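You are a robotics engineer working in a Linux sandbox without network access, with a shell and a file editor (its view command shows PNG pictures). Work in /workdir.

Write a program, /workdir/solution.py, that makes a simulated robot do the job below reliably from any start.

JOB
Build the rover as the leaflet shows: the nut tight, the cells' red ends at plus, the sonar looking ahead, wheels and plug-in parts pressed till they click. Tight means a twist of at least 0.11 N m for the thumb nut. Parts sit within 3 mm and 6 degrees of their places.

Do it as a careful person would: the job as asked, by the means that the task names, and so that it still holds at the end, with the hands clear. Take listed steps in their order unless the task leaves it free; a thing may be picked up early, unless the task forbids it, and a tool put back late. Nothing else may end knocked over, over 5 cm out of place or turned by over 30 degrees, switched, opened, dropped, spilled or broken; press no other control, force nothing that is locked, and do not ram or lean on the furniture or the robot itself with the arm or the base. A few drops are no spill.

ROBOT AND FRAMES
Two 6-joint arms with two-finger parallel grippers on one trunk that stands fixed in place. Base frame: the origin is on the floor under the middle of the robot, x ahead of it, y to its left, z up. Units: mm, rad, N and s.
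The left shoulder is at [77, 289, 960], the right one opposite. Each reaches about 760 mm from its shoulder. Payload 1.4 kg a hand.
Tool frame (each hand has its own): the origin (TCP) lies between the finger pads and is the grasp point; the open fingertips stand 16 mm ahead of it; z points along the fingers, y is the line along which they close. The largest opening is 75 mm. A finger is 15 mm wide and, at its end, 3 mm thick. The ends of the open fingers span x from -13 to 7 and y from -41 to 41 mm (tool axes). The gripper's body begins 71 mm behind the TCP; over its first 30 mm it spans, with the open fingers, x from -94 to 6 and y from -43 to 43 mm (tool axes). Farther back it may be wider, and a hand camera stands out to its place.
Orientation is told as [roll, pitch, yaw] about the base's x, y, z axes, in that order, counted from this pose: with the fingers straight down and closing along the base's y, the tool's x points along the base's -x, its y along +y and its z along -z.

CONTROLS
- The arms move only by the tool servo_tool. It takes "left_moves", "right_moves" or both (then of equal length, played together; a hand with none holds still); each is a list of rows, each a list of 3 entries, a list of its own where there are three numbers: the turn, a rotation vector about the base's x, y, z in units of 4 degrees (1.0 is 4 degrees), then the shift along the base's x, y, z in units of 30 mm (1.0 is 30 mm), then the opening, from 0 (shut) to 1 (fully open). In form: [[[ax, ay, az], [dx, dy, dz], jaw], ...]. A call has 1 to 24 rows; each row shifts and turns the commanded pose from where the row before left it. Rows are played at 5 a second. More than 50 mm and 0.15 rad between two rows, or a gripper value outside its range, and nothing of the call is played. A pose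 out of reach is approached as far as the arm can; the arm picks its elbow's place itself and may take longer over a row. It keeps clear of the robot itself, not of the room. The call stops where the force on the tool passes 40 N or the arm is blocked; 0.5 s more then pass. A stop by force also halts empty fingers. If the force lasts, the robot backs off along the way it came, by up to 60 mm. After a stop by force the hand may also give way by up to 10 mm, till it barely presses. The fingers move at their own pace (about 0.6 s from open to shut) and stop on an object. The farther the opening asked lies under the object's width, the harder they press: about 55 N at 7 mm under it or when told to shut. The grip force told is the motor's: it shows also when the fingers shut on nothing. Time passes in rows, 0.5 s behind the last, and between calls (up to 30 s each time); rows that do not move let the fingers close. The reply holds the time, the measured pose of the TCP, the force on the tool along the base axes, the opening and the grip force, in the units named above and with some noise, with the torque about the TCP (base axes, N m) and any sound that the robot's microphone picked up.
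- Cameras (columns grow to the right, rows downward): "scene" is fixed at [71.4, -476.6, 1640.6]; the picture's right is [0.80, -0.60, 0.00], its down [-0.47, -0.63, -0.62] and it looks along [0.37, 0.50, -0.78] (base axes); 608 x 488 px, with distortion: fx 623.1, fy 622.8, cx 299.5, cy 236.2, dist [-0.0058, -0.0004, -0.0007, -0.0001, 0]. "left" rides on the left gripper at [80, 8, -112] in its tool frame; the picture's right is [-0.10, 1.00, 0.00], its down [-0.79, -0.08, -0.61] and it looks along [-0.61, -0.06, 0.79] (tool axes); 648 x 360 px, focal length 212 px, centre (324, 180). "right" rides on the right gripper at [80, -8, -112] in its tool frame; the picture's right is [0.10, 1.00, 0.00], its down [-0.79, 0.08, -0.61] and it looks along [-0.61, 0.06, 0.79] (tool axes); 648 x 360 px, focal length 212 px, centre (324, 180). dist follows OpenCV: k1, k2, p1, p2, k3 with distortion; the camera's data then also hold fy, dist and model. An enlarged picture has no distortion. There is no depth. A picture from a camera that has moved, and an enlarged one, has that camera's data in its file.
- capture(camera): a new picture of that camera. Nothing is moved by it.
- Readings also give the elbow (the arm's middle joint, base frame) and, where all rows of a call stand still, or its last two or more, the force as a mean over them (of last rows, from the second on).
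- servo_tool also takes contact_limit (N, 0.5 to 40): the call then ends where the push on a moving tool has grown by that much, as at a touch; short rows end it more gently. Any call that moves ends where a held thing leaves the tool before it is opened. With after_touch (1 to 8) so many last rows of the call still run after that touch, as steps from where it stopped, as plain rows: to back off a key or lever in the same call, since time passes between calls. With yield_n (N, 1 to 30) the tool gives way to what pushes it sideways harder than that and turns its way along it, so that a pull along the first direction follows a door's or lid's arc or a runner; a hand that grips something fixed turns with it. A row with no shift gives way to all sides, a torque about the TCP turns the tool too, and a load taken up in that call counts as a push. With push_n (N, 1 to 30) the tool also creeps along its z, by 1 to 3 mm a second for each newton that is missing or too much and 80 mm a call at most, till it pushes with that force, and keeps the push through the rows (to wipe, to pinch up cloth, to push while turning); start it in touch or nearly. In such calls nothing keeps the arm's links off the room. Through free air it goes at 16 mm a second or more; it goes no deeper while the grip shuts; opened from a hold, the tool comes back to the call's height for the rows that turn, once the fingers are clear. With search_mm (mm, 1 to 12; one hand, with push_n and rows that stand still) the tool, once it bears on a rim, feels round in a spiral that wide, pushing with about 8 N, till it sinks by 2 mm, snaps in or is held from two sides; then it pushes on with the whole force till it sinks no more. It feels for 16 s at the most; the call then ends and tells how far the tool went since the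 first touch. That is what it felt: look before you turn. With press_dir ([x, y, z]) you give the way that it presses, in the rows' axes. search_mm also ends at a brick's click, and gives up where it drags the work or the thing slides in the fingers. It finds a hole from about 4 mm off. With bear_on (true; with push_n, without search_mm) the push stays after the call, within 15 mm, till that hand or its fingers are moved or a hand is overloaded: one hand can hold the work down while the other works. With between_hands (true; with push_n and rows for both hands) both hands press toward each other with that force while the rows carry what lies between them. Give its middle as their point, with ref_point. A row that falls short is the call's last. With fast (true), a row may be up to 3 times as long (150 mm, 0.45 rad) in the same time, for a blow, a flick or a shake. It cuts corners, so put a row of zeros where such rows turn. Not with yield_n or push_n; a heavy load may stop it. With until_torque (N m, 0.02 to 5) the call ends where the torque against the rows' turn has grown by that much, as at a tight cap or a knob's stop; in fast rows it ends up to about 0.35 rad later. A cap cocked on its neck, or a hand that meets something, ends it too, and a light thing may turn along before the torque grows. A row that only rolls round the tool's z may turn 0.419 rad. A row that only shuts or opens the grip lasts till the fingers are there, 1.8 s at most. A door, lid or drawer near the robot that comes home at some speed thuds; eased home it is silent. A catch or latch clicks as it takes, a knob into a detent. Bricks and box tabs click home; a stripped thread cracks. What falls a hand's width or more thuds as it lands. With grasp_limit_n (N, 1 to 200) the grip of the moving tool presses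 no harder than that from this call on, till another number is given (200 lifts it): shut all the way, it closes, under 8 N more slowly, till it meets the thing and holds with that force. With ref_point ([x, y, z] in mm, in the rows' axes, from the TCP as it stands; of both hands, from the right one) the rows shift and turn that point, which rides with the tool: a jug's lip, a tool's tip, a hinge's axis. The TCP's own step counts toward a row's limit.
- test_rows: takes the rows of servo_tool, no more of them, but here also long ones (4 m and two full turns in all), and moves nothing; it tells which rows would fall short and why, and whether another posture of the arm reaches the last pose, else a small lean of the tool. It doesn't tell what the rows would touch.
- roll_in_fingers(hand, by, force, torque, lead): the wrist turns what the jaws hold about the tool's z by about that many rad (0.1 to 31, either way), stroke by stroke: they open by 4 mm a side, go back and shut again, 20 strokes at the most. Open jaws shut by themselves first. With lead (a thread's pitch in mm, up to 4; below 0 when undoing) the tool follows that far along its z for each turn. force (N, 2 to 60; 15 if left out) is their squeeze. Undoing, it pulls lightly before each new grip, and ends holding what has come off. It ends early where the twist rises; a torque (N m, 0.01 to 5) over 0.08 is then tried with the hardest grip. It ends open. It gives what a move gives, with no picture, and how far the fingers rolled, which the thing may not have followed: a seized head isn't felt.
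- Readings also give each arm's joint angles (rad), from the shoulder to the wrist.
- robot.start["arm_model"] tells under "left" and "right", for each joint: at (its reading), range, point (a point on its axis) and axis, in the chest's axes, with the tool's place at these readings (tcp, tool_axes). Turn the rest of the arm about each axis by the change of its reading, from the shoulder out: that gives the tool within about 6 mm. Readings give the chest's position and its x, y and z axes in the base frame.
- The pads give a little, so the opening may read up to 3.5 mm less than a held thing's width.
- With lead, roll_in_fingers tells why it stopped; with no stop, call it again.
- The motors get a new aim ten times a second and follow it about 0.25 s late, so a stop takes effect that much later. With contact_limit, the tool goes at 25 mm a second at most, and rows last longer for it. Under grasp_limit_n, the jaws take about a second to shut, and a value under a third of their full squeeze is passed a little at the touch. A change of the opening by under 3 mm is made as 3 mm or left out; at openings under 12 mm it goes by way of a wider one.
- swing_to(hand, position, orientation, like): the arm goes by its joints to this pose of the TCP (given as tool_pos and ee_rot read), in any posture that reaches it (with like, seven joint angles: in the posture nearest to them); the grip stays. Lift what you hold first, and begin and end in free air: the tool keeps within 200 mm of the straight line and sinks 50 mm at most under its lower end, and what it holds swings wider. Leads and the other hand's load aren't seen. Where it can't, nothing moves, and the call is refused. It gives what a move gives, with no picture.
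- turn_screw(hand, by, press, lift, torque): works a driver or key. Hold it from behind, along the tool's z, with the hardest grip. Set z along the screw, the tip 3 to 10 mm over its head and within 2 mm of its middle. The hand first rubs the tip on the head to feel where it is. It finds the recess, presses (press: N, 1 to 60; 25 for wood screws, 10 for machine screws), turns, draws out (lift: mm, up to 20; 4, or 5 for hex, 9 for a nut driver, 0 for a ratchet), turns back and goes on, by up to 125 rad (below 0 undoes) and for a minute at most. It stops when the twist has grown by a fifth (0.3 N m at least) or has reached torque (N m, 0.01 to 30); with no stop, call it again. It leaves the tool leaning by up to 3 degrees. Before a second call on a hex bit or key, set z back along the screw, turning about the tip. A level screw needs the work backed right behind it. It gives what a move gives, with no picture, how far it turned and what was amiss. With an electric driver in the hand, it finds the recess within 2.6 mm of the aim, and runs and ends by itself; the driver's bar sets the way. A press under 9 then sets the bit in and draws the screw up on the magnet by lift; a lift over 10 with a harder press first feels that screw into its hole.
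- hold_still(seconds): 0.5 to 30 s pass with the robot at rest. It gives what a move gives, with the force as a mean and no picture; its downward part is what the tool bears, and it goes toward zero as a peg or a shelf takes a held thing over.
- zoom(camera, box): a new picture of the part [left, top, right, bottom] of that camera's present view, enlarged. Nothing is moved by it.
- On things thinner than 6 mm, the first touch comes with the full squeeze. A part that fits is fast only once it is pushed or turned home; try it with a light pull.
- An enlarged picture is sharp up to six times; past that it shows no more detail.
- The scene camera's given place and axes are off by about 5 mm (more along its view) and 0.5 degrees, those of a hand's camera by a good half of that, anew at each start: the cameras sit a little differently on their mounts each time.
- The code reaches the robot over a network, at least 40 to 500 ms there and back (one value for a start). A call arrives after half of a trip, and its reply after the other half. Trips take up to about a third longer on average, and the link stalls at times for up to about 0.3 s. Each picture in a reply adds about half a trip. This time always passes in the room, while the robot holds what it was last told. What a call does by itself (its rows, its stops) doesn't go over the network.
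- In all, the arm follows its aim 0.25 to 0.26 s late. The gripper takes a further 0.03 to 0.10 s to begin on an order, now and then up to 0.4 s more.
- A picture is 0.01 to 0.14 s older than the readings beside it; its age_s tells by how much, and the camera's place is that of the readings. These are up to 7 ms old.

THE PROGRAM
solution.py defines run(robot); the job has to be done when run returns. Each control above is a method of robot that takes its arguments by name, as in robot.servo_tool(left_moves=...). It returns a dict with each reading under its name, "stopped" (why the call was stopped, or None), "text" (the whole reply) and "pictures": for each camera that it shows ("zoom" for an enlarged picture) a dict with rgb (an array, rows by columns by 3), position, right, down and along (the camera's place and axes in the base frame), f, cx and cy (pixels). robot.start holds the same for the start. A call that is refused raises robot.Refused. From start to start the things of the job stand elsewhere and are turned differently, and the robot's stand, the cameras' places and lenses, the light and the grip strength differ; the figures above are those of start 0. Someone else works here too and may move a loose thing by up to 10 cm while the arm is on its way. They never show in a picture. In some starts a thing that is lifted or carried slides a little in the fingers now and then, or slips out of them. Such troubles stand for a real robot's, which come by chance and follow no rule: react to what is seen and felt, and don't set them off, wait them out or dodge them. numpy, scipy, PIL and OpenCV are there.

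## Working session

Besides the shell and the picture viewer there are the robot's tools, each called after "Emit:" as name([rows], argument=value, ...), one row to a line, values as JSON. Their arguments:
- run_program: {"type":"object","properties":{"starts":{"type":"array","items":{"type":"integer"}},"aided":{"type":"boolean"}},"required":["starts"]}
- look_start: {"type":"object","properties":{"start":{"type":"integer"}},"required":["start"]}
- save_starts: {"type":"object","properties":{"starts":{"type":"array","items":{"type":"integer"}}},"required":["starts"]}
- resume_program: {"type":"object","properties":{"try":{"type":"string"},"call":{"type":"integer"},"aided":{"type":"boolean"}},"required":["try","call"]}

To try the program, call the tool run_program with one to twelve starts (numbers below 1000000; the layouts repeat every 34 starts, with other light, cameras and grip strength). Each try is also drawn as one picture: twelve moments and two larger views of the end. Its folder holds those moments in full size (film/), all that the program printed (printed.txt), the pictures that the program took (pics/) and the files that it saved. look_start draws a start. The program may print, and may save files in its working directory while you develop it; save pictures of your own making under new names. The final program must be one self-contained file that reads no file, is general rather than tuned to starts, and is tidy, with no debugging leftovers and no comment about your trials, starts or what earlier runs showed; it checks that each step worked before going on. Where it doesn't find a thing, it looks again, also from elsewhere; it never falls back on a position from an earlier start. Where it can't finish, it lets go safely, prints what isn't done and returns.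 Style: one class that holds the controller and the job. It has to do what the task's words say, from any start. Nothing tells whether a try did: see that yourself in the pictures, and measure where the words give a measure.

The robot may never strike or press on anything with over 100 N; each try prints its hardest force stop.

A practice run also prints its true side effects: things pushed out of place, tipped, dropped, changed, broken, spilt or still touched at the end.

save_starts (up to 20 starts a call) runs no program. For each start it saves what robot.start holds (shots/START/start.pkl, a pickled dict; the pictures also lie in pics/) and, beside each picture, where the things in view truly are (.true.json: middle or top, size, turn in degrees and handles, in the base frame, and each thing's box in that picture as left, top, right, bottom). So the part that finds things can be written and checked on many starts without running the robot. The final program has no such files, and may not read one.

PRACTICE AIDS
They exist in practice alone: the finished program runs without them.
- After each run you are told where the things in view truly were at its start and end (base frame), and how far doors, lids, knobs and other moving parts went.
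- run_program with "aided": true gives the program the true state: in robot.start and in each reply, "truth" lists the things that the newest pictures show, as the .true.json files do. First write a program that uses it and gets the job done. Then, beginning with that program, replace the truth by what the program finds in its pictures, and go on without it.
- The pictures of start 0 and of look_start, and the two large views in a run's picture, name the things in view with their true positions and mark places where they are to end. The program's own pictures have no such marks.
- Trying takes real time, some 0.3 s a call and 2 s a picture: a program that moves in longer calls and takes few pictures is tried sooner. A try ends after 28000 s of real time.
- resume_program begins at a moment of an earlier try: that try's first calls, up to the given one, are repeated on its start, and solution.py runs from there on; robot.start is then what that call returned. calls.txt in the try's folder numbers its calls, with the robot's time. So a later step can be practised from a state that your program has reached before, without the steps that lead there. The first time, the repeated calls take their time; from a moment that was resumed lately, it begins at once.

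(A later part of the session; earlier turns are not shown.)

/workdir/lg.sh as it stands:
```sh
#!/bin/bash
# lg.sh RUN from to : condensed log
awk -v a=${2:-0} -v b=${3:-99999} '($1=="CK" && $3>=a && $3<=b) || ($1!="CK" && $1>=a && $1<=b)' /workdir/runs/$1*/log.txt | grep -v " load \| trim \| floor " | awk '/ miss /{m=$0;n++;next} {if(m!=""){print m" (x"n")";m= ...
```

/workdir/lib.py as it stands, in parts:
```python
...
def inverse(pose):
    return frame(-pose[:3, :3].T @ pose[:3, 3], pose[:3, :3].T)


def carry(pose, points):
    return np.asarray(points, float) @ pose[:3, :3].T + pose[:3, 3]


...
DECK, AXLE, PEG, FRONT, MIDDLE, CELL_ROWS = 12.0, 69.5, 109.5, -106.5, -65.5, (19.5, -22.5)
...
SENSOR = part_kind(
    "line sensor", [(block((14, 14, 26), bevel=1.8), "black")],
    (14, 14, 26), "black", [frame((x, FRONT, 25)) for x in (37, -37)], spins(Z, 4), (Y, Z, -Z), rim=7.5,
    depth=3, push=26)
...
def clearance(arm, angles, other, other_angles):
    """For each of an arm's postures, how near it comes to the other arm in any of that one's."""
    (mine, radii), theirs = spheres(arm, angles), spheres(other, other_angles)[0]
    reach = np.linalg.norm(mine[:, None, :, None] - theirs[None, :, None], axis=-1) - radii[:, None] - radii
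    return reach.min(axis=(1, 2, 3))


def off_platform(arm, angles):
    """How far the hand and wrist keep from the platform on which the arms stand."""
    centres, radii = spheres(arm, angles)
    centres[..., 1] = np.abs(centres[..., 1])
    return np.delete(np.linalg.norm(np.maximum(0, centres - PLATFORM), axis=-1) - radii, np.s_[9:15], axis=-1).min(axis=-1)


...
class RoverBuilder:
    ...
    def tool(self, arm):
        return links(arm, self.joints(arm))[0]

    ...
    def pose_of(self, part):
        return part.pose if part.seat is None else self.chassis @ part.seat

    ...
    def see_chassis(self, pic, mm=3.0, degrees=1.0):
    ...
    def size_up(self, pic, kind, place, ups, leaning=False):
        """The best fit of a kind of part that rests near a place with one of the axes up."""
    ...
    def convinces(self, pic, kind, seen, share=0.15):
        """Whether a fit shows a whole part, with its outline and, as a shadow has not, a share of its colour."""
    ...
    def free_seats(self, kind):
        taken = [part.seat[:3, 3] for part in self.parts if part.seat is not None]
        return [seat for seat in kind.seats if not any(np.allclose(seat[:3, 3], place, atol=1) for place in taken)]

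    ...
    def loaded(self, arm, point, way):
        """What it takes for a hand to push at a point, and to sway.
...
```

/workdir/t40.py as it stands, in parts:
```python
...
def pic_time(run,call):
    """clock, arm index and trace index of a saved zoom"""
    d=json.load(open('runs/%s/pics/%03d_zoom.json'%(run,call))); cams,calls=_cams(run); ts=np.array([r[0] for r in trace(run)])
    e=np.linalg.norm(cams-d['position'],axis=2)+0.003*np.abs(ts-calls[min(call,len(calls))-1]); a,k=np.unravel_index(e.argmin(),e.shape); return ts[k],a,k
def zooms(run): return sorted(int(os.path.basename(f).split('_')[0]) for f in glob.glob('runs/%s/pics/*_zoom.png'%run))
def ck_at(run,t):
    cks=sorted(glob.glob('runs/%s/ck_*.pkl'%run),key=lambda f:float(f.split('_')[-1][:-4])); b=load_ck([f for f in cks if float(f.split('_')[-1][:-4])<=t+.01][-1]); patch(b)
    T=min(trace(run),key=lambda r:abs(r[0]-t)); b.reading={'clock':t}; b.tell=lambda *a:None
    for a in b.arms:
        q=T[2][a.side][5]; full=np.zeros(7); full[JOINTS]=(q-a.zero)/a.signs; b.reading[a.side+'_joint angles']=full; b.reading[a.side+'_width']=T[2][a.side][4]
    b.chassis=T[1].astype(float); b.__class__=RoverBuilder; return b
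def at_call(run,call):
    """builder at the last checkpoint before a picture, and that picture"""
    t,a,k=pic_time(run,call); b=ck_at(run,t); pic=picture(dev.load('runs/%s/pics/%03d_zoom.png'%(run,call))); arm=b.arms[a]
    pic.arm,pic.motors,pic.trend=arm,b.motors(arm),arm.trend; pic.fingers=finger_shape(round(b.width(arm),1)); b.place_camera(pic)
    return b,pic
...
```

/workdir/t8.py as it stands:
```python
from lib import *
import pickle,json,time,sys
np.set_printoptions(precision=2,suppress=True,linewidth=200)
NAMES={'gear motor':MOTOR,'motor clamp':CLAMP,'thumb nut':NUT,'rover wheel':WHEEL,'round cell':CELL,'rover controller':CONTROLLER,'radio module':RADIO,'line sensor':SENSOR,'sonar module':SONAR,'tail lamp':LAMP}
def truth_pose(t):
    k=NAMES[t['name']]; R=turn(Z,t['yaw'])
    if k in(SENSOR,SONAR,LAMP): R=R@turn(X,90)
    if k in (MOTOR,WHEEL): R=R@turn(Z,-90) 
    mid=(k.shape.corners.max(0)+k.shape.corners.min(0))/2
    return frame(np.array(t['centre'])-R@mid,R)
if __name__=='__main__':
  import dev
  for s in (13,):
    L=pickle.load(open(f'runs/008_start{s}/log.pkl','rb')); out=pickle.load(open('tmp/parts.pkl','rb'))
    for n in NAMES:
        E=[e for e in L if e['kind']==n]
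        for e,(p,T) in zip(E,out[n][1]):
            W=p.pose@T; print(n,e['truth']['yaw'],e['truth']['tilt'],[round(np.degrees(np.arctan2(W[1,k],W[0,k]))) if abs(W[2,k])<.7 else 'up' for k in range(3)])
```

```bash
cd /workdir; cat src/h_plan.py
```

```text
    # ------------------------------------------------------------ planning

    def obstacles(self, *without):
        heights = self.heights(*without)
        return SimpleNamespace(close=grown(heights, 2), near=grown(heights, 6), wide=grown(heights, 14))

    def costs(self, arm, tools, opening, obstacles):
        """How awkward each tool pose is to come down to; endless where it is out of reach or meets something."""
        angles, room = self.feasible(arm, tools)
        above = tools.copy()
        above[:, 2, 3] += 30
        room = np.minimum(room, self.feasible(arm, above)[1] + 0.1)
        good = np.flatnonzero((room > 0.1) & (np.abs(angles[:, 0]) < 1.3) & (tools[:, 0, 3] > 180))
        ends, rest = hand_points(opening)
        good = good[headroom(obstacles.close, tools[good], ends) > 1]
        good = good[headroom(obstacles.near, tools[good], rest) > 4]
        wrists = links(arm, angles[good])[1][:, 3:5] - 60 * Z
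        good = good[(wrists[..., 2] > obstacles.wide[cells_of(wrists)]).all(axis=1)]
        tight = ((headroom(obstacles.near, tools[good], ends) < 1) * 0.5
                 + np.clip(1 - headroom(obstacles.wide, tools[good], rest) / 15, 0, 1))
        costs = np.full(len(tools), np.inf)
        costs[good] = tight + 4 * np.maximum(0, 0.4 - room[good]) + 0.1 * np.abs(angles[good, 5])
        return costs

    def free_spots(self, part, obstacles, count=16):
        """Places on bare table, well apart, where a part can be put down, each with a cost."""
        bare = self.bare & (obstacles.close < self.table() + 1) & ~self.kept_clear
        room = cv2.distanceTransform(bare.astype(np.uint8), cv2.DIST_L2, 3) * CELL_MM
        places = MAP_PLACES[..., :2]
        reach = np.min([np.linalg.norm(places - arm.root[:2], axis=-1) for arm in self.arms], axis=0)
        merit = (np.minimum(room, 70) - 0.5 * np.maximum(0, np.abs(reach - 350) - 70)
                 - 0.1 * np.linalg.norm(places - self.chassis[:2, 3], axis=-1))
        merit[room < np.linalg.norm(part.kind.shape.corners, axis=1).max() + 14] = -np.inf
        spots = []
        while len(spots) < count and np.isfinite(merit.max()):
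            best = np.unravel_index(merit.argmax(), MAP_SHAPE)
            spots.append((np.r_[places[best], self.table()], (70 - merit[best]) / 60))
            merit[np.linalg.norm(places - places[best], axis=-1) < 45] = -np.inf
        if not spots:
            raise Setback("there is no room on the table")
        return spots

    def seating_costs(self, arm, kind, poses, hold):
        """What tells against each seat: a weak push; for a wheel, its spin, a slant sweep and a wrist that cannot raise it."""
        angles, places = solve(arm, poses @ hold.pose)[0], poses[:, :3, 3]
        if kind is WHEEL:
            _, joints, axes = links(arm, angles)
            ways = np.cross(axes, places[:, None] - joints)
            slant = np.sum(unit(ways[:, HEADING]) * poses[:, :3, 0], axis=1)
            return np.maximum(0, 40 - np.abs(ways[:, 4, 2])) / 4 + 10 * (1 - poses[:, 2, 2]) + 4 * (1 - slant ** 2)
        return np.maximum(0, 1.35 * kind.push - self.strength(arm, angles, places, -Z)[0]) / 2 if kind.push else 0

    def whim(self, count=None):
        """Something to add to costs, so that a step that has failed is tried another way."""
        return 0.6 * self.tries * self.random.random(count)

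    def best_moves(self, kind, starts, goals, goal_costs, seating, obstacles):
        """For each start pose, the cheapest way to take the part and bring it to one of the goal poses."""
        takes, puts = (np.array([variants(kind, pose) for pose in poses]) for poses in (starts, goals))
        if not seating:
            puts = puts[:, :1]
        goal_costs, puts = np.repeat(goal_costs, puts.shape[1]), puts.reshape(-1, 4, 4)
        totals, moves = np.full(len(starts), np.inf), [None] * len(starts)
        for hold, arm in itertools.product(holds(kind, upward(starts[0]), upward(goals[0]), seating), self.arms):
            tools = takes @ hold.pose
            take = self.costs(arm, tools.reshape(-1, 4, 4), hold.width + 8, obstacles).reshape(takes.shape[:2])
            if np.isinf(take.min()):
                continue
            put = self.costs(arm, puts @ hold.pose, hold.width + (2 if seating else 8), obstacles) + goal_costs
            if seating and (good := np.isfinite(put)).any():
                put[good] += self.seating_costs(arm, kind, puts[good], hold)
            tilting = (hold.tilts[0] / 45) ** 2 + (hold.tilts[1] / (14 if seating else 45)) ** 2
            cost = take.min(axis=1) + put.min() + tilting + hold.width / 100 + self.whim()
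            for k in np.flatnonzero(cost < totals):
                totals[k], moves[k] = cost[k], SimpleNamespace(
                    arm=arm, hold=hold, start=takes[k, take[k].argmin()], goal=puts[put.argmin()], seating=seating,
                    chassis=self.chassis)
        return totals, moves

    def plan(self, part, seats):
        """The first move of the shortest series that brings a part to a seat, putting it down on the way if need be.

        With no seats, it is a move that puts the part out of the way. Where there is no such move, it is None.
        """
        kind, obstacles = part.kind, self.obstacles(part)
        spots = functools.lru_cache(None)(lambda: self.free_spots(part, obstacles))

        def onward(starts, stops):
            if not stops and not seats:
                return np.zeros(len(starts)), None
            goals, costs = staged(stops) if stops else (self.chassis @ np.array(seats), np.zeros(len(seats)))
            if not len(goals) or (not stops and upward(starts[0])[2] != 1):
                return np.full(len(starts), np.inf), [None] * len(starts)
            return self.best_moves(kind, starts, goals, costs, not stops, obstacles)

        @functools.lru_cache(None)
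        def staged(stops):
            poses, costs = resting_poses(kind, np.array(stops[0]), spots())
            ways = len(variants(kind, poses[0, 0]))
            distinct = max(1, poses.shape[1] // ways)
            costs = costs + np.tile(onward(poses[:, :distinct].reshape(-1, 4, 4), stops[1:])[0].reshape(-1, distinct),
                                    poses.shape[1] // distinct)
            return poses[np.isfinite(costs)], costs[np.isfinite(costs)]

        flat, usual = part.floor is not None, [tuple(rest) for rest in kind.rests[:2]]
        best, start = (np.inf, None), laid_flat(kind, part.pose, self.table() + part.floor) if flat else part.pose
        for length in range(0 if seats and flat else 1, 5):
            for stops in itertools.product(*[dict.fromkeys(usual + [tuple(upward(start))]), usual, usual, usual][:length]):
                ups = np.array([upward(start), *stops])
                if (ups[-1][2] == 1 or not seats) and all(a @ b >= 0 for a, b in zip(ups, ups[1:])):
                    (cost,), (move,) = onward(start[None], stops)
                    if cost + 3 * length < best[0]:
                        best = cost + 3 * length, move
            if best[0] < 3 * length + 6:
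                break
        return best[1]
```

```bash
cd /workdir; cp -r src src_070; cat > t60.py <<'E'
from t40 import *
import sys,time
run='070_start52'
Z_=[(pic_time(run,c)[0],c) for c in zooms(run) if 1130<c<1420]
outs=[]
for t in (1786,1799,1813,1825,1829,1839,1860,2074,2093):
    tt,c=min(Z_,key=lambda z:abs(z[0]-t)); b,pic=at_call(run,c)
    b.parts=[p for p in b.parts if not (p.kind is SENSOR and (p.seat is None or p.seat[0,3]<0))]
    b.see_chassis(pic,5,2)
    seat=b.free_seats(SENSOR)[0]
    place=carry(b.chassis,(*seat[:2,3],DECK)); t0=time.time()
    seen=b.size_up(pic,SENSOR,place,[Z],True)
    loc=inverse(b.chassis)@seen.pose
    print(t,c,round(seen.score,2),b.convinces(pic,SENSOR,seen,.55),(loc[:3,3]-seat[:3,3]).round(1),loc[:3,2].round(2),round(time.time()-t0,1))
    overlay(pic,[(SENSOR.shape,seen.local)],'tmp/o%d.png'%len(outs)) if 'overlay' in globals() else None
    outs.append(1)
E
grep -n "^def \|^    def " devbot.py | head -40; OMP_NUM_THREADS=1 python3 t60.py 2>&1 | tail -12
```

```text
4:def slim(pic):
8:def short(text):
12:    def tell(self,what,*a):
17:    def halted(self,arms,reason):
19:    def match(self,pic,body,pose,others,*a,**k):
27:    def recover(self):
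29:    def note(self,reply):
37:    def bear(self,pushes,start,end):
44:    def chart(self):
46:    def tell2(self,what,*a):
71:def all_truth(s):
78:def from_truth(b,truth):
94:def guarded(f):
95:    def run(robot):
101:    def __init__(s,robot,n=0): s.r=robot; s.n=n; s.start=robot.start; s.Refused=robot.Refused
102:    def __getattr__(s,k):
107:def checkpoint(b,label=''):
113:def builder(robot,cls,runs=None):
121:def start_no(): return int(re.search(r'start(\d+)',os.getcwd()).group(1))
122:def aided_setup(b):
129:def fit_part(b,p):
137:def show_map(b,name='map.png'):
139:def setup(b):
149:def load_ck(f,cls=None):
154:def patch(b):
1786 1139 0.75 True [ 5.6 -1.3  1.7] [0.07 0.25 0.97] 0.5
1799 1145 0.81 True [0.4 0.1 3.6] [ 0.41 -0.02  0.91] 1.4
1813 1151 0.73 False [4.9 6.2 0.3] [0.04 0.26 0.97] 1.6
1825 1156 0.71 True [-0.8  0.3  5.2] [0.58 0.18 0.8 ] 1.6
1829 1160 0.74 True [-2.7  6.4  4. ] [-0.29  0.04  0.96] 1.4
1839 1167 0.75 True [-2.2  8.1  4.2] [-0.28  0.2   0.94] 1.7
1860 1184 0.74 True [-11.2   1.5   7.9] [-0.38  0.11  0.92] 1.6
2074 1322 0.71 True [-0.9 -1.4  5.8] [ 0.39 -0.05  0.92] 1.8
2093 1339 0.72 True [ 7.8 -2.1  7.9] [-0.12 -0.39  0.91] 1.5
```

```bash
cd /workdir; for s in 26 12 64 48 50 53 54 55 57 58 37 52; do echo -n "$s: "; awk '$1=="CK"{w=($4=="press" && $6=="wheels")} w && / PLAIN | SWAY |heard| pulled |gripped/{printf "%s%s%s ", $2, ($2=="gripped"?"":$3), ($2=="heard"?$4:"")} / setback /&&w{printf "| "}' runs/070_start$s/log.txt; echo; done | cut -c1-400; sed -n 29,44p devbot.py
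```

```text
26: gripped PLAIN14 PLAIN18 PLAIN22 PLAIN26 heardsnap PLAIN30 PLAIN30 heardsnap PLAIN34 PLAIN34 
12: gripped PLAIN14 PLAIN18 heardsnap PLAIN22 PLAIN22 PLAIN26 PLAIN26 | gripped PLAIN14 PLAIN18 | gripped PLAIN14 PLAIN18 pulled34.7 | | gripped PLAIN14 PLAIN18 PLAIN22 pulled38.9 | | gripped PLAIN14 PLAIN18 PLAIN22 heardsnap PLAIN26 PLAIN26 
64: gripped PLAIN14 PLAIN18 PLAIN22 heardsnap PLAIN26 PLAIN26 PLAIN30 PLAIN30 heardsnap PLAIN34 PLAIN34 
48: gripped PLAIN14 heardsnap PLAIN18 PLAIN18 PLAIN22 PLAIN22 heardsnap PLAIN26 PLAIN26 
50: gripped PLAIN14 PLAIN18 PLAIN22 PLAIN26 heardsnap,snap PLAIN30 PLAIN30 
53: gripped PLAIN14 PLAIN18 heardsnap PLAIN22 PLAIN22 heardsnap PLAIN26 PLAIN26 
54: gripped PLAIN14 PLAIN18 PLAIN22 heardsnap PLAIN26 PLAIN26 heardsnap PLAIN30 PLAIN30 
55: | gripped PLAIN14 PLAIN18 heardsnap PLAIN22 PLAIN22 heardsnap PLAIN26 PLAIN26 
57: gripped PLAIN14 heardsnap PLAIN18 PLAIN18 PLAIN22 PLAIN22 heardsnap PLAIN26 PLAIN26 
58: gripped PLAIN14 PLAIN18 heardsnap,snap PLAIN22 PLAIN22 
37: gripped PLAIN14 heardsnap PLAIN18 PLAIN18 PLAIN22 PLAIN22 heardsnap PLAIN26 PLAIN26 
52: gripped PLAIN14 PLAIN18 PLAIN22 heardsnap,snap PLAIN26 PLAIN26 
    def note(self,reply):
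        super().note(reply)
        if reply['clock']>self.cap: raise TimeoutError('cap')
        if reply.get('heard'): self.tell('heard',reply['heard'])
        if (t:=short(reply.get('text',''))).strip() and 'pictures' in reply and 'zoom' not in reply['pictures']:
            with open('texts.txt','a') as f: f.write('%.1f %s\n'%(reply['clock'],t))
        with open('trace.pkl','ab') as f:
            pickle.dump((reply['clock'],self.chassis.astype('f'),{a.side:(self.tool(a).astype('f'),(self.command(a)-self.motors(a)).astype('f'),self.force(a),reply[a.side+'_moment'],self.width(a),self.motors(a).astype('f')) for a in self.arms}),f)
    def bear(self,pushes,start,end):
        if self.ab and len(pushes)==2 and end>0:
            start=super().bear([SimpleNamespace(**{**vars(p),"sway":np.zeros((3,6))}) for p in pushes],start,end); self.tell("PLAIN",end)
            if self.clicked(): self.tell('PLAIN',end); return start
        r=super().bear(pushes,start,end)
        if self.clicked() and len(pushes)==1: self.tell('SWAY',end)
        return r
    def chart(self):
```

```bash
cd /workdir; ./lg.sh 070_start12 1330 2400 | grep -v " clue \| colour \| bear \|PLAIN\| part \| grip " | cut -c1-112
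```

```text
1333.2 stood 0.92 [-0.9 -1. 3.5 -0.4 -0.1 0.4]
1348.9 miss [-10. -0.5 0.6 -0.8 1.5 0. ] (x7)
1348.9 force [2.46 -2.13 -0.64] [420.36 135.22]
1355.7 inspect wheel 0.94 370 [2.4 -0.2 -0.1 -0. -0.2 -0.2] loose [2.5 -0.2 -0.3] sw 0.10 d 182
CK 699 1356 press the wheels home
1361.0 inspect wheel 0.69 184 [-2.8 -0.3 0.4 0. 0. -0.2] loose [-3.5 -0.7 6.8] sw -0.08 d 176
1366.3 inspect wheel 0.93 210 [2.3 0.2 0.1 -0. 0.8 0. ] loose [1.8 0.7 3.4] sw 0.03 d 179
1407.6 gripped [42.6, 41.9]
1431.4 heard snap
1436.5 cramped
1450.5 setback a wheel is not pressed home
1450.5 recover
CK 748 1463 press the wheels home
1467.7 inspect wheel 0.78 212 [0. -0.1 0.1 0.1 -0.2 -0.4] loose [-0. -0.1 0.5] sw 0.03 d 207
1472.4 inspect wheel 0.79 185 [2. -0.1 0.2 0.2 -0.5 0.5] loose [2.7 -0.8 6.6] sw 0.02 d 214
1513.7 gripped [41.9, 41.9]
1532.5 cramped
1546.5 setback a wheel is not pressed home
1546.5 recover
CK 793 1560 bring the chassis within reach
1559.9 station [419.39 136.42] -89.06367609264083 []
CK 793 1560 press the wheels home
1564.6 inspect wheel 0.78 220 [0.8 -0.4 0.4 -0. -1.4 -0.1] loose [0.8 1.2 7.9] sw -0.06 d 202
1569.7 inspect wheel 0.71 210 [1.6 -0.3 0. -0. 0.2 0.3] loose [1.6 -0.3 0.3] sw 0.03 d 171
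1610.2 gripped [41.9, 42.6]
1629.0 cramped
1639.9 pulled 34.7
1639.9 setback the chassis is not where it was
1639.9 recover
CK 843 1667 press the wheels home
1671.7 inspect wheel 0.93 183 [-0.5 -0.4 0.3 -0.2 -0.3 0. ] loose [-1.1 -0.7 5.5] sw -0.01 d 205
1676.7 inspect wheel 0.19 211 [10.8 -0.1 0. 0. -0.7 1. ] loose [9.8 -6. 3. ] sw 0.02 d 162
1681.8 inspect wheel 0.15 213 [11.9 -0.1 0. -0. -0.3 1.4] loose [11.9 -1.4 0.7] sw 0.00 d 215
1686.3 inspect wheel 0.19 219 [4.8 -0.1 0. -0. 1.5 -1.3] loose [5.2 -3.4 4.1] sw 0.01 d 214
1686.3 setback the wheel is not in its seat
1686.3 recover
CK 859 1694 find the wheel
1698.9 inspect wheel 0.05 325 [-5.5 -0.1 -0.2 -0.1 -0.7 -0.1] loose [-5.9 -0.5 0. ] sw 0.00 d 168
CK 867 1703 bring the chassis within reach
1703.4 station [420. 130.] -89.99999999999963 ['wheel']
CK 900 1767 mount the wheel
1766.8 plan wheel left SEAT [6. 6.] 43.0
1793.5 miss [8.5 -4.6 4. -0.1 0.3 0.1] (x4)
1801.1 stood 0.93 [-0.1 0.1 0.6 -0.8 0. -0.5]
1826.5 miss [6.1 -4.5 0.4 -1.8 -1.4 -2.3] (x10)
1826.5 force [-3.11 -1.25 3.62] [421.61 134.78]
1854.0 miss [-0.5 1.4 1.2 -2.9 -3.4 -2.2] (x9)
1854.0 force [0.82 -0.79 0.24] [420.98 134.96]
1880.4 miss [-1.3 1.1 1.2 -4.6 -7.3 4.8] (x9)
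1880.4 force [0.3 -1.21 0.64] [421.05 135.98]
1906.0 miss [-0.8 1.8 1.4 -6.6 -10.3 4.8] (x9)
1906.0 force [0.48 -1.25 0.23] [422.57 137.27]
1915.7 miss [8.8 -2.9 4.9 -0.1 -0.4 -0.1] (x3)
1923.2 stood 0.9 [-1.1 0. 4.6 -1. 0.1 -0.4]
1947.7 miss [6.2 -5.3 1.2 -1.8 -1.8 -0.4] (x10)
1947.7 force [-2.44 -1.4 4.81] [422.36 138.19]
1974.0 miss [-1.4 1.4 2.1 -3.2 -3.4 -2.5] (x9)
1974.0 force [-1.91 0.21 0.1 ] [422.17 139.24]
2002.6 miss [-1.4 3.1 2.4 -5.6 -8.9 -2.4] (x10)
2002.6 force [3.03 -2.59 -0.75] [422.52 141.91]
2030.0 miss [-2.4 0. 2.9 -8. -11.2 -4.2] (x9)
2030.0 force [1.79 -2.23 -0.52] [422.13 142.18]
2054.5 miss [0.1 -0.2 4. -10.2 -14.6 -5.3] (x8)
2054.5 force [0.01 -0.15 -0.03] [423.06 145.85]
2059.6 setback the wheel does not go on
2059.6 recover
CK 1120 2090 mount the wheel
2089.5 plan wheel left SEAT [0. 0.] 43.0
2117.1 miss [8. -5.5 2.9 -0.8 -0.3 -0. ] (x4)
2124.4 stood 0.94 [-0.4 -0.7 1.9 -0.6 0. 0. ]
2150.2 miss [6.9 -6.5 0.1 -1.6 -1.4 0.3] (x10)
2150.2 force [-2.27 -2.81 4.66] [423.53 145.94]
2184.2 miss [-9.9 -0.6 0.4 -2.6 -0.9 -0.6] (x11)
2184.2 force [3.07 -2.4 -0.5 ] [423.08 150.39]
2190.8 inspect wheel 0.94 367 [2.2 -0.2 -0.2 -0. -0.2 0.3] loose [2.4 -0.2 -0.5] sw 0.11 d 185
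CK 1186 2191 bring the chassis within reach
2190.8 station [420. 130.] -90.00000000000017 []
CK 1199 2214 press the wheels home
2219.4 inspect wheel 0.86 218 [0. -0.3 0. 0.1 -0.3 0.1] loose [0.1 -0.3 0.2] sw 0.07 d 217
2224.3 inspect wheel 0.94 228 [2.4 -0. -0.1 -0.1 0.1 0.2] loose [2.5 -0. -0.7] sw 0.05 d 178
2271.4 gripped [41.9, 41.9]
2299.9 cramped
2311.1 pulled 38.9
2311.1 setback the chassis is not where it was
2311.1 recover
CK 1256 2338 press the wheels home
2341.9 inspect wheel 0.91 178 [-0.2 -0.1 0.3 -0.1 -0. -0. ] loose [-0.9 -0.7 5.6] sw -0.01 d 203
2346.6 inspect wheel 0.38 222 [-1.2 0. 0. -0. 3. 0.1] loose [-1.2 0.7 0.7] sw 0.00 d 171
2351.7 inspect wheel 0.04 438 [10.7 0. 0. -0. 0.4 0.2] loose [11. 2.1 0. ] sw 0.00 d 198
2357.0 inspect wheel 0.00 232 [4.4 -0. -0. 0. -0.1 0.1] loose [4.6 -0.1 -0.1] sw -0.00 d 233
2357.0 setback the wheel is not in its seat
2357.0 recover
CK 1272 2364 find the wheel
2368.1 inspect wheel 0.05 415 [6.7 0.1 0. -0. 0.1 -0.1] loose [6.8 -0.1 -0.3] sw 0.00 d 183
CK 1280 2373 bring the chassis within reach
2373.0 station [420. 130.] -89.99999999999989 ['wheel']
```

```bash
cd /workdir; sed -n 1,260p src/f_motion.py
```

```text
# ---------------------------------------------------------------- the controller and the job

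STIFFNESS = np.array([80e3, 80e3, 80e3, 10e3, 10e3, 10e3])
FRICTION = np.array([[-0.004, -0.025, -0.011, -0.008, -0.010, -0.007], [0.004, 0.020, 0.008, 0.008, 0.010, 0.008]])
LEADS = np.array([0.175, 0.175, 0.175, 0.48, 0.48, 0.48])
JERKS = np.array([0.003, 0.003, 0.006, 0.002, 0.0013, 0.002])
JOINT_CHOICES = np.array(list(itertools.product((0, 1), repeat=6))[1:])
HEADING, SHOULDER, WRIST = 0, 1, np.arange(6) > 2
SLACK = np.array([-0.0025, -0.0005, -0.0005, -0.0008, -0.0015, -0.0007])
SAG = np.array([0, 0.025, 0.025, 0.011, 0.009, 0])
CHASSIS_SLOTS = np.s_[60:64]
FOLDED = np.array([0.0, -0.1, 1.75, 1.25, 0.0, 0.0])
# Row by row, the sideways force (N) and the twist (N mm) that go with each newton of a downward push.
SWAYS = np.array([(size * np.cos(k), size * np.sin(k), 8 * np.sin(0.7 * k))
                  for k, size in enumerate((0, 0.07, 0.13, 0.13, 0.13, 0.13, 0.13, 0.13, 0.09, 0.05))] + [(0, 0, 0)])
FULL_OPENING = 75.0
TIGHT = 0.24


class Setback(Exception):
    """A step that did not work and may be tried again."""


class Cramped(Setback):
    """A move that was not begun, as the robot itself is in its way."""


@dataclasses.dataclass(eq=False)
class Part:
    """A part with its pose on the table, its seat on the chassis, or its pose and width between the fingers.

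    floor is how high over the table it rests, or None if it does not lie flat on a known level. It is stiff if it has
    withstood a press. Its skin is points on it, with the colours that they showed when it was taken.
    """

    kind: SimpleNamespace
    pose: np.ndarray
    floor: float = None
    seat: np.ndarray = None
    fast: bool = False
    has_clicked: bool = False
    stiff: bool = False
    proud: float = 0.0
    ends_told: bool = False
    held: np.ndarray = None
    taken: np.ndarray = None
    width: float = 0.0
    skin: tuple = None


class RoverBuilder:
    """Builds the rover with two soft arms, steering by the cameras on the hands."""

    def __init__(self, robot):
        self.robot, self.reading, self.heard = robot, dict(robot.start), ""
        self.arms = [arm_geometry(robot.start, side) for side in ("left", "right")]
        for k, (arm, side) in enumerate(zip(self.arms, ("left", "right"))):
            arm.side, arm.as_read = side, arm_geometry(robot.start, side)
            arm.joint_slots, arm.mount_slots, arm.base_slots = (np.s_[30 * k + a:30 * k + b] for a, b in ((0, 18), (18, 24), (24, 30)))
            arm.aim, arm.opening, arm.load, arm.trend = read_tool(robot.start, side), FULL_OPENING, None, np.zeros(6)
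            arm.lens = picture(robot.start["pictures"][side])
            arm.mount, arm.table_tint = inverse(arm.aim) @ arm.lens.pose, None
            arm.home = FOLDED + (np.sign(arm.root[1]) * 0.75, 0, 0, 0, 0, 0)
        # What is learnt on the way: the errors of each arm's joints, camera and base, then where the chassis lies.
        self.adopt(np.r_[np.tile(np.r_[np.zeros(6), SLACK, SAG, np.zeros(10), -0.013, 0], 2), 500, 0, 740, 0])
        doubts = np.r_[[0.012] * 3, [0.05] * 3, [0.001] * 6, 0.6 * SAG, [3] * 3, [0.005] * 3, [5] * 3, 0.005, 0.007, 0]
        causes = np.diag(np.r_[doubts, doubts, 100, 100, 20, 1])
        # A wrist that is out of true shows less at the fingertips than its lever would have it.
        causes[[24, 54], [3, 33]] = 250 * doubts[3]
        self.doubt = causes @ causes.T
        self.chassis, self.parts, self.lost_at, self.lost_wheel = np.eye(4), [], None, np.eye(4)
        self.random = np.random.default_rng(0)
        self.ready, self.bearable, self.tries = False, -1.0, 0
        self.ground = np.where(MAP_PLACES[..., 0] > 480, 300, 100).astype(np.float32)
        self.frames = np.zeros(MAP_SHAPE, np.float32)
        self.bare, self.wood, self.board, self.kept_clear = np.zeros((4, *MAP_SHAPE), bool)

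    # ------------------------------------------------------------ where the hands are

    def adopt(self, learnt):
        self.learnt = learnt
        for arm in self.arms:
            arm.base = nudged(frame(arm.root), learnt[arm.base_slots]) @ frame(-arm.root)

    def motors(self, arm):
        return arm.zero + arm.signs * np.array(self.reading[arm.side + "_joint angles"])[JOINTS]

    def command(self, arm):
        return solve(arm.as_read, arm.aim)[0]

    def bend(self, arm, angles, trend):
        return bends(arm, angles, trend) @ self.learnt[arm.joint_slots]

    def joints(self, arm):
        """The true joint angles."""
        motors = self.motors(arm)
        return motors + self.bend(arm, motors, arm.trend)

    def tool(self, arm):
        return links(arm, self.joints(arm))[0]

    def mount(self, arm):
        return nudged(arm.mount, self.learnt[arm.mount_slots])

    def width(self, arm):
        return self.reading[arm.side + "_width"]

    def force(self, arm):
        return np.array(self.reading.get(arm.side + "_mean force", self.reading[arm.side + "_wrist_force"]))

    def table(self):
        return self.learnt[CHASSIS_SLOTS][2]

    def feasible(self, arm, tools):
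        """The true joint angles for tool poses, and how many rad they keep from the joints' ends, full stretch and the platform.

        The pose as it truly is has to be within the arm's range as well as the pose as it is read.
        """
        angles = solve(arm, tools)[0]
        both = np.array([angles - self.learnt[arm.joint_slots][:6], solve(arm.as_read, tools)[0]])
        room = np.minimum(both - arm.limits[:, 0], arm.limits[:, 1] - both).min(axis=-1)
        room = np.minimum(room, both[..., 2] - 0.25).min(axis=0)
        near = (room > -0.1) & (tools[..., 0, 3] < PLATFORM[0] + 330)
        room[near] = np.minimum(room[near], (off_platform(arm.as_read, both[:, near]).min(axis=0) - 18) / 100)
        return angles, room

    # ------------------------------------------------------------ moving

    def note(self, reply):
        self.reading = reply
        self.heard += str(reply.get("heard", ""))

    def clicked(self):
        """Whether something has snapped home in this step, and nothing has popped out since."""
        return self.heard.rfind("snap") > self.heard.rfind("pop")

    def nears_robot(self, arm, commands):
        """Whether a series of commands closes in on the platform or the other arm."""
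        other = self.partner(arm)
        gaps = np.minimum(off_platform(arm.as_read, commands),
                          clearance(arm.as_read, commands, other.as_read, np.array([self.motors(other), self.command(other)])))
        return gaps.min() < min(22, gaps[0] - 1)

    def send(self, commands, still=0, **options):
        """Play equally long lists of joint commands, given as (arm, list) pairs, and then rows that stand still."""
        rows, cramped = [], False
        for arm, angles in commands:
            allowed = np.clip(np.reshape(angles, (-1, 6)), arm.limits[:, 0] + 0.03, arm.limits[:, 1] - 0.03)
            allowed[:, 2] = np.maximum(allowed[:, 2], 0.15)
            aims = [arm.aim, *links(arm.as_read, allowed)[0]]
            rows.append([gap(a, b) for a, b in zip(aims, aims[1:])] + [np.zeros(6)] * still)
            cramped = cramped or self.nears_robot(arm, np.vstack([self.command(arm), allowed]))
        steps = np.array(rows)
        sizes = np.maximum(np.linalg.norm(steps[..., :3], axis=-1) / 48, np.linalg.norm(steps[..., 3:], axis=-1) / 0.145)
        cuts = np.maximum(1, np.ceil(sizes.max(axis=0))).astype(int)
        steps = np.repeat(steps / cuts[:, None], cuts, axis=1)
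        for first in range(0, steps.shape[1], 24):
            parts = list(zip((arm for arm, _ in commands), steps[:, first:first + 24]))
            moves = {arm.side + "_moves": [[(s[3:] / np.radians(4)).tolist(), (s[:3] / 30).tolist(), arm.opening / FULL_OPENING]
                                           for s in part] for arm, part in parts}
            # A row that falls short would leave the commanded pose unknown.
            if cramped and "fall short" in self.robot.test_rows(**moves)["text"]:
                self.tell("cramped")
                raise Cramped("the arm would come too near the robot itself")
            for arm, part in parts:
                arm.aim = functools.reduce(nudged, part, arm.aim)
            self.note(self.robot.servo_tool(**moves, **options))
            if self.reading["stopped"]:
                self.halted([arm for arm, _ in commands], self.reading["stopped"])

    def halted(self, arms, reason):
        """After a stop: let go of whatever is part of the rover, and get clear of it."""
        fixed = [arm for arm in self.arms if arm.opening < self.width(arm) - 3 and (not arm.load or arm.load.seat is not None)]
        for arm in fixed:
            arm.opening, arm.load = min(FULL_OPENING, self.width(arm) + 12), None
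        if fixed:
            self.note(self.robot.servo_tool(**{arm.side + "_moves": [[[0, 0, 0], [0, 0, 0], arm.opening / FULL_OPENING]] * 4
                                               for arm in fixed}))
        for arm in arms:
            self.free(arm)
        raise Setback(reason)

    def free(self, arm):
        """After a call that leaves the commanded pose unknown: rise into free air and command a known one."""
        for _ in range(4):
            low = read_tool(self.reading, arm.side)[2, 3]
            rise = [[[0, 0, 0], [0, 0, 0.5], arm.opening / FULL_OPENING]] * 4
            self.note(self.robot.servo_tool(**{arm.side + "_moves": rise}))
            if read_tool(self.reading, arm.side)[2, 3] > low + 30:
                break
        arm.aim = read_tool(self.reading, arm.side)
        self.swing(arm, self.motors(arm))

    def swing(self, arm, motors):
        """Command joint angles outright. Rows only add to the commanded pose, which so drifts over time."""
        aim = links(arm.as_read, motors)[0]
        orientation = Rotation.from_matrix(aim[:3, :3] @ DOWN).as_euler("xyz")
        try:
            self.note(self.robot.swing_to(hand=arm.side, position=aim[:3, 3].tolist(), orientation=orientation.tolist(),
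                                          like=list(self.reading[arm.side + "_joint angles"])))
            arm.aim = aim
        except self.robot.Refused:
            pass

    def eased(self, arm):
        """The command that holds the arm where it is, with no heavy joint about to slip."""
        motors = self.motors(arm)
        return np.clip(self.command(arm), *motors + FRICTION * (2, 0.6, 0.6, 0.8, 2, 2))

    def commands(self, arm, path):
        """Commands that take the joints along a path of true angles, leading each by what its friction needs.

        The first of them only takes up the friction, so that the joints set off together.
        """
        here, command, result = self.joints(arm), self.eased(arm), []
        for angles in path:
            moving = np.abs(angles - here) > 0.0003
            arm.trend = np.where(moving, np.sign(angles - here), arm.trend)
            for at in [angles] if result else [here, angles]:
                lead = np.where(arm.trend > 0, FRICTION[1], FRICTION[0]) - self.bend(arm, at - self.learnt[arm.joint_slots][:6], arm.trend)
                command = np.where(moving, at + lead, command)
                result.append(command)
            here = np.where(moving, angles, here)
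        return result

    def straight(self, arm, goal, step):
        """True joint angles along the straight way to a tool pose, at most step mm apart."""
        start = self.tool(arm)
        way = gap(start, goal)
        n = int(max(np.linalg.norm(way[:3]) / step, np.linalg.norm(way[3:]) / 0.1)) + 1
        return solve(arm, np.array([nudged(start, way * (k + 1) / n) for k in range(n)]))[0]

    def follow(self, arm, path, still=2):
        self.send([(arm, self.commands(arm, path))], still)

    def glide(self, arm, goal, step=12, still=2):
        self.follow(arm, self.straight(arm, goal, step), still)

    def best_step(self, arm, point, miss, weights, choices):
        """The joint step against a miss at a point. The joints move in jerks, so only those that help are used."""
        effects = choices[:, None] * (weights @ jacobian(arm, self.joints(arm), point))
        normal = effects.transpose(0, 2, 1) @ effects + 80 * np.eye(6)
        steps = -np.linalg.solve(normal, (weights @ miss @ effects)[..., None])[..., 0]
        left = np.sum((weights @ miss + np.einsum("nij,nj->ni", effects, steps)) ** 2, axis=1)
        return steps[np.argmin(left + np.sum((effects * JERKS) ** 2, axis=(1, 2)) + 80 * np.sum(steps ** 2, axis=1))]

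    def trim(self, arm, measure, point, ways, mm, along, tries=9, wrist_only=False):
        """Correct a miss at a point of the tool till it is within so many mm beside some ways, and along them.

        The wrist's joints always take a run-up from the same side, so that their friction is the same each time.
        """
        weights, marks, boost = (6 if wrist_only else 32) * np.eye(6), np.full(6, np.nan), np.zeros(6)
        choices = JOINT_CHOICES[:7] if wrist_only else JOINT_CHOICES
        free = np.linalg.pinv(ways) @ ways
        weights[:3, :3] = np.eye(3) - (1 - min(0.6, mm / along)) * free
        for leeway in np.linspace(1, 2, tries):
            miss = measure() / leeway
            if np.linalg.norm(miss[:3]) > 40:
```

```bash
cd /workdir; awk '$1>1405 && $1<1452' runs/070_start12/log.txt | cut -c1-250; awk '$1>1405 && $1<1452' runs/070_start12/texts.txt | cut -c1-400 | tail -5
```

```text
1405.3 trim 1 [ 0  5  0 -6 10  0] [ 0  2 -1 -4  7  2]
1407.6 gripped [42.6, 41.9]
1412.5 bear 14 9 [8, 8]
1412.5 PLAIN 14
1417.0 bear 14 9 [9, 8]
1421.7 bear 18 9 [9, 9]
1421.7 PLAIN 18
1426.5 bear 18 9 [9, 8]
1431.4 heard snap
1431.4 bear 22 9 [7, 9]
1431.4 PLAIN 22
1431.4 PLAIN 22
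1436.5 bear 26 9 [8, 7]
1436.5 PLAIN 26
1436.5 PLAIN 26
1436.5 cramped
1450.5 setback a wheel is not pressed home
1450.5 recover
1431.4 heard: snap
```

```bash
cd /workdir; grep -n "def strength" -B8 -A18 src/f_motion.py; grep -n "def clearance" -A12 src/e_arm.py; grep -n "def off_platform" -A8 src/e_arm.py; grep -n "def spheres" -A14 src/e_arm.py; grep -n "test_rows" runs/070_start12/calls.txt | sed -n 1,40p | cut -c1-100 | tail -8; for s in 26 12 64 48 50 53 54 55 57 58 37 52; do echo -n "$s: "; awk '$1=="CK"{w=($4=="press" && $6=="wheels")} w && / bear /{l=$0} END{print l}' runs/070_start$s/log.txt | tr '\n' ' '; grep " station " runs/070_start$s/log.txt | head -1; done
```

```text
366-            self.glide(arm, goals[reached.argmax()], 10, still)
367-        else:
368-            self.sweep(arm, SHOULDER, mm, Z)
369-
370-    def pushing(self, arm, angles, point, force):
371-        """What to add to the commands for the hand to push with a force at a point."""
372-        return force @ jacobian(arm, angles, point)[:3] / STIFFNESS
373-
374:    def strength(self, arm, angles, points, way):
375-        """For postures, the hardest push at a point that can be given for a moment, and the hardest that can be kept up.
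376-
377-        The robot takes itself for blocked where a joint lags too far, or where the tool still does at the end of a call.
378-        """
379-        tools, joints, axes = links(arm, angles)
380-        per_newton = np.cross(axes, points[..., None, :] - joints) @ way / STIFFNESS
381-        leads = np.arange(1, 44)[:, None] * per_newton[..., None, :]
382-        aims = links(arm, angles[..., None, :] + leads)[0]
383-        brief = (np.abs(leads) < LEADS).all(axis=-1) & (self.feasible(arm, aims)[1] > 0.02)
384-        lags = np.linalg.norm((aims - tools[..., None, :, :])[..., :3, :], axis=-2) @ (75, 75, 75, 1)
385-        lasting = brief & (lags < 100)
386-        return np.logical_and.accumulate([brief, lasting], axis=-1).sum(axis=-1)
387-
388-    def heights(self, *without):
389-        """A map of how high things stand."""
390-        heights = self.ground + np.float32(self.table())
391-        stamp(heights, CHASSIS, self.chassis)
392-        for part in self.parts:
94:def clearance(arm, angles, other, other_angles):
95-    """For each of an arm's postures, how near it comes to the other arm in any of that one's."""
96-    (mine, radii), theirs = spheres(arm, angles), spheres(other, other_angles)[0]
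97-    reach = np.linalg.norm(mine[:, None, :, None] - theirs[None, :, None], axis=-1) - radii[:, None] - radii
98-    return reach.min(axis=(1, 2, 3))
99-
100-
101-def off_platform(arm, angles):
102-    """How far the hand and wrist keep from the platform on which the arms stand."""
103-    centres, radii = spheres(arm, angles)
104-    centres[..., 1] = np.abs(centres[..., 1])
105-    return np.delete(np.linalg.norm(np.maximum(0, centres - PLATFORM), axis=-1) - radii, np.s_[9:15], axis=-1).min(axis=-1)
106-
101:def off_platform(arm, angles):
102-    """How far the hand and wrist keep from the platform on which the arms stand."""
103-    centres, radii = spheres(arm, angles)
104-    centres[..., 1] = np.abs(centres[..., 1])
105-    return np.delete(np.linalg.norm(np.maximum(0, centres - PLATFORM), axis=-1) - radii, np.s_[9:15], axis=-1).min(axis=-1)
106-
107-
108-def read_tool(reading, side):
109-    return frame(reading[side + "_tool_pos"], Rotation.from_euler("xyz", reading[side + "_ee_rot"]).as_matrix() @ DOWN)
85:def spheres(arm, angles):
86-    """Centres and radii of spheres that cover an arm with its hand."""
87-    tool, joints, axes = links(arm, angles)
88-    hand = np.einsum("...ij,pj->...pi", tool[..., :3, :3], HAND_SPHERES[:, :3]) + tool[..., None, :3, 3]
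89-    limbs = [joints[..., k, :] * (1 - share) + joints[..., k + 1, :] * share for k in (1, 2) for share in (0.25, 0.5, 0.75, 1)]
90-    limbs = np.stack([*limbs, joints[..., 4, :], joints[..., 4, :] + 62 * axes[..., 4, :]], axis=-2)
91-    return np.concatenate([hand, limbs], axis=-2), np.r_[HAND_SPHERES[:, 3], [45] * 9, 38]
92-
93-
94-def clearance(arm, angles, other, other_angles):
95-    """For each of an arm's postures, how near it comes to the other arm in any of that one's."""
96-    (mine, radii), theirs = spheres(arm, angles), spheres(other, other_angles)[0]
97-    reach = np.linalg.norm(mine[:, None, :, None] - theirs[None, :, None], axis=-1) - radii[:, None] - radii
98-    return reach.min(axis=(1, 2, 3))
99-
736:736 1436.9 s test_rows
773:773 1514.1 s test_rows
775:775 1519.0 s test_rows
777:777 1523.5 s test_rows
779:779 1528.2 s test_rows
781:781 1532.8 s test_rows
818:818 1610.6 s test_rows
820:820 1615.4 s test_rows
26: 1324.4 bear 34 12 [8, 8]  122.9 station [ 380. -170.] 80.00000000000007 ['gear motor', 'controller', 'tail lamp']
12: 2590.4 bear 26 8 [7, 7]  141.2 station [420. 130.] -90.00000000000006 ['wheel', 'thumb nut', 'gear motor', 'controller']
64: 1450.0 bear 34 12 [11, 10]  111.5 station [ 420. -160.] 89.99999999999996 ['line sensor']
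48: 1853.6 bear 26 11 [10, 10]  222.8 station [ 380. -110.] -90.00000000000004 ['radio']
50: 1436.8 bear 30 11 [11, 10]  181.1 station [ 370. -150.] -89.99999999999996 ['line sensor']
53: 1244.0 bear 26 11 [9, 9]  150.8 station [380. 100.] -89.99999999999997 ['sonar']
54: 1322.0 bear 30 10 [12, 8]  110.3 station [ 420. -170.] -89.9999999999998 ['gear motor', 'line sensor', 'sonar', 'controller', 'radio']
55: 1419.2 bear 26 9 [7, 8]  109.2 station [ 420. -160.] -89.99999999999993 ['gear motor', 'line sensor', 'controller']
57: 1593.2 bear 26 10 [7, 8]  118.5 station [ 420. -160.] -90.00000000000006 ['gear motor', 'controller', 'radio', 'line sensor', 'sonar']
58: 1031.4 bear 22 9 [8, 8]  105.6 station [420. 160.] -90.00000000000006 ['thumb nut']
37: 1284.0 bear 26 11 [7, 7]  106.3 station [470. 180.] 89.99999999999984 []
52: 1043.2 bear 26 9 [7, 6]  180.3 station [ 360. -120.] -90.0000000000001 []
```

```bash
cd /workdir; cat > t61.py <<'E'
from t40 import *
import sys
for s,t,peak in ((12,1407.6,26),(12,1513.7,22),(12,1610.2,22),(12,2271.4,26),(12,None,26),(26,None,34),(64,None,34),(50,None,30),(54,None,30),(55,None,26),(57,None,26),(52,None,26)):
    run='070_start%d'%s
    if t is None: t=[float(l.split()[0]) for l in open('runs/%s/log.txt'%run) if ' gripped ' in l][-1]
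    b=ck_at(run,t)
    wheels=sorted([p for p in b.parts if p.kind is WHEEL],key=lambda w:-b.pose_of(w)[1,3])
    ps=[b.loaded(a,b.pose_of(w)[:3,3],-b.pose_of(w)[:3,0]) for a,w in zip(b.arms,wheels)]
    L,R=b.arms; out=[]
    cm=[p.base+np.clip(peak*(p.per_newton+np.zeros((1,3))@p.sway),-LEADS,LEADS) for p in ps]
    cs=[p.base+np.clip(peak*(p.per_newton+SWAYS@p.sway),-LEADS,LEADS) for p in ps]
    cc=lambda c:min(clearance(L.as_read,c[0][k:k+1],R.as_read,c[1][k:k+1])[0] for k in range(len(c[0])))
    print(s,t,peak,'most',[int(p.most) for p in ps],'cmd-cmd %.0f sway %.0f'%(cc(cm),cc(cs)),'cmd-meas %.0f %.0f'%(clearance(L.as_read,cs[0],R.as_read,ps[1].base[None]).min(),clearance(R.as_read,cs[1],L.as_read,ps[0].base[None]).min()),
      'plat %.0f %.0f'%tuple(off_platform(a.as_read,c).min() for a,c in zip(b.arms,cs)),'z',[b.tool(a)[:3,2].round(2).tolist() for a in b.arms],'x',[b.tool(a)[:3,0].round(1).tolist() for a in b.arms])
E
OMP_NUM_THREADS=1 python3 t61.py
```

```text
12 1407.6 26 most [31, 34] cmd-cmd -32 sway -33 cmd-meas -6 -25 plat 250 219 z [[0.15, -0.5, -0.86], [0.0, 0.65, -0.76]] x [[-0.1, -0.9, 0.5], [-0.0, -0.8, -0.6]]
12 1513.7 22 most [29, 33] cmd-cmd -42 sway -43 cmd-meas -23 -34 plat 276 222 z [[0.02, -0.63, -0.77], [-0.01, 0.64, -0.77]] x [[-0.0, 0.8, -0.6], [0.0, -0.8, -0.6]]
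12 1610.2 22 most [31, 33] cmd-cmd -35 sway -38 cmd-meas -20 -32 plat 275 204 z [[0.0, -0.72, -0.69], [0.13, 0.58, -0.81]] x [[-0.0, 0.7, -0.7], [0.1, -0.8, -0.6]]
12 2271.4 26 most [30, 33] cmd-cmd -44 sway -44 cmd-meas -29 -26 plat 273 220 z [[0.01, -0.71, -0.7], [-0.02, 0.65, -0.76]] x [[-0.0, 0.7, -0.7], [0.0, -0.8, -0.6]]
12 2556.1 26 most [30, 32] cmd-cmd -10 sway -13 cmd-meas -35 19 plat 293 181 z [[-0.11, -0.65, -0.75], [0.26, 0.52, -0.81]] x [[-0.1, 0.8, -0.6], [0.2, -0.9, -0.5]]
26 1280.5 34 most [40, 39] cmd-cmd -10 sway -11 cmd-meas -18 59 plat 99 52 z [[-0.41, -0.62, -0.67], [0.15, 0.55, -0.82]] x [[-0.0, 0.7, -0.7], [0.2, 0.8, 0.6]]
64 1413.0 34 most [39, 40] cmd-cmd -16 sway -18 cmd-meas -18 45 plat 126 78 z [[-0.28, -0.72, -0.64], [0.26, 0.52, -0.81]] x [[0.0, 0.7, -0.8], [0.1, 0.8, 0.6]]
50 1394.7 30 most [38, 37] cmd-cmd -29 sway -30 cmd-meas -20 10 plat 217 204 z [[-0.27, -0.69, -0.67], [0.0, 0.58, -0.81]] x [[-0.2, 0.7, -0.7], [0.0, 0.8, 0.6]]
54 1288.1 30 most [35, 33] cmd-cmd -34 sway -35 cmd-meas -7 -8 plat 212 253 z [[-0.11, -0.76, -0.64], [0.0, 0.5, -0.87]] x [[-0.1, 0.6, -0.8], [-0.0, 0.9, 0.5]]
55 1394.3 26 most [32, 31] cmd-cmd -36 sway -37 cmd-meas -25 2 plat 216 257 z [[0.01, -0.73, -0.68], [-0.09, 0.48, -0.87]] x [[-0.2, 0.7, -0.7], [-0.2, 0.9, 0.5]]
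57 1571.7 26 most [33, 33] cmd-cmd -29 sway -30 cmd-meas 17 14 plat 229 266 z [[-0.12, -0.76, -0.63], [-0.15, 0.57, -0.81]] x [[-0.1, 0.6, -0.8], [0.1, 0.8, 0.6]]
52 1013.8 26 most [33, 38] cmd-cmd -21 sway -23 cmd-meas -16 25 plat 209 199 z [[-0.1, -0.65, -0.75], [-0.03, 0.64, -0.77]] x [[-0.1, 0.8, -0.6], [-0.0, 0.8, 0.6]]
```

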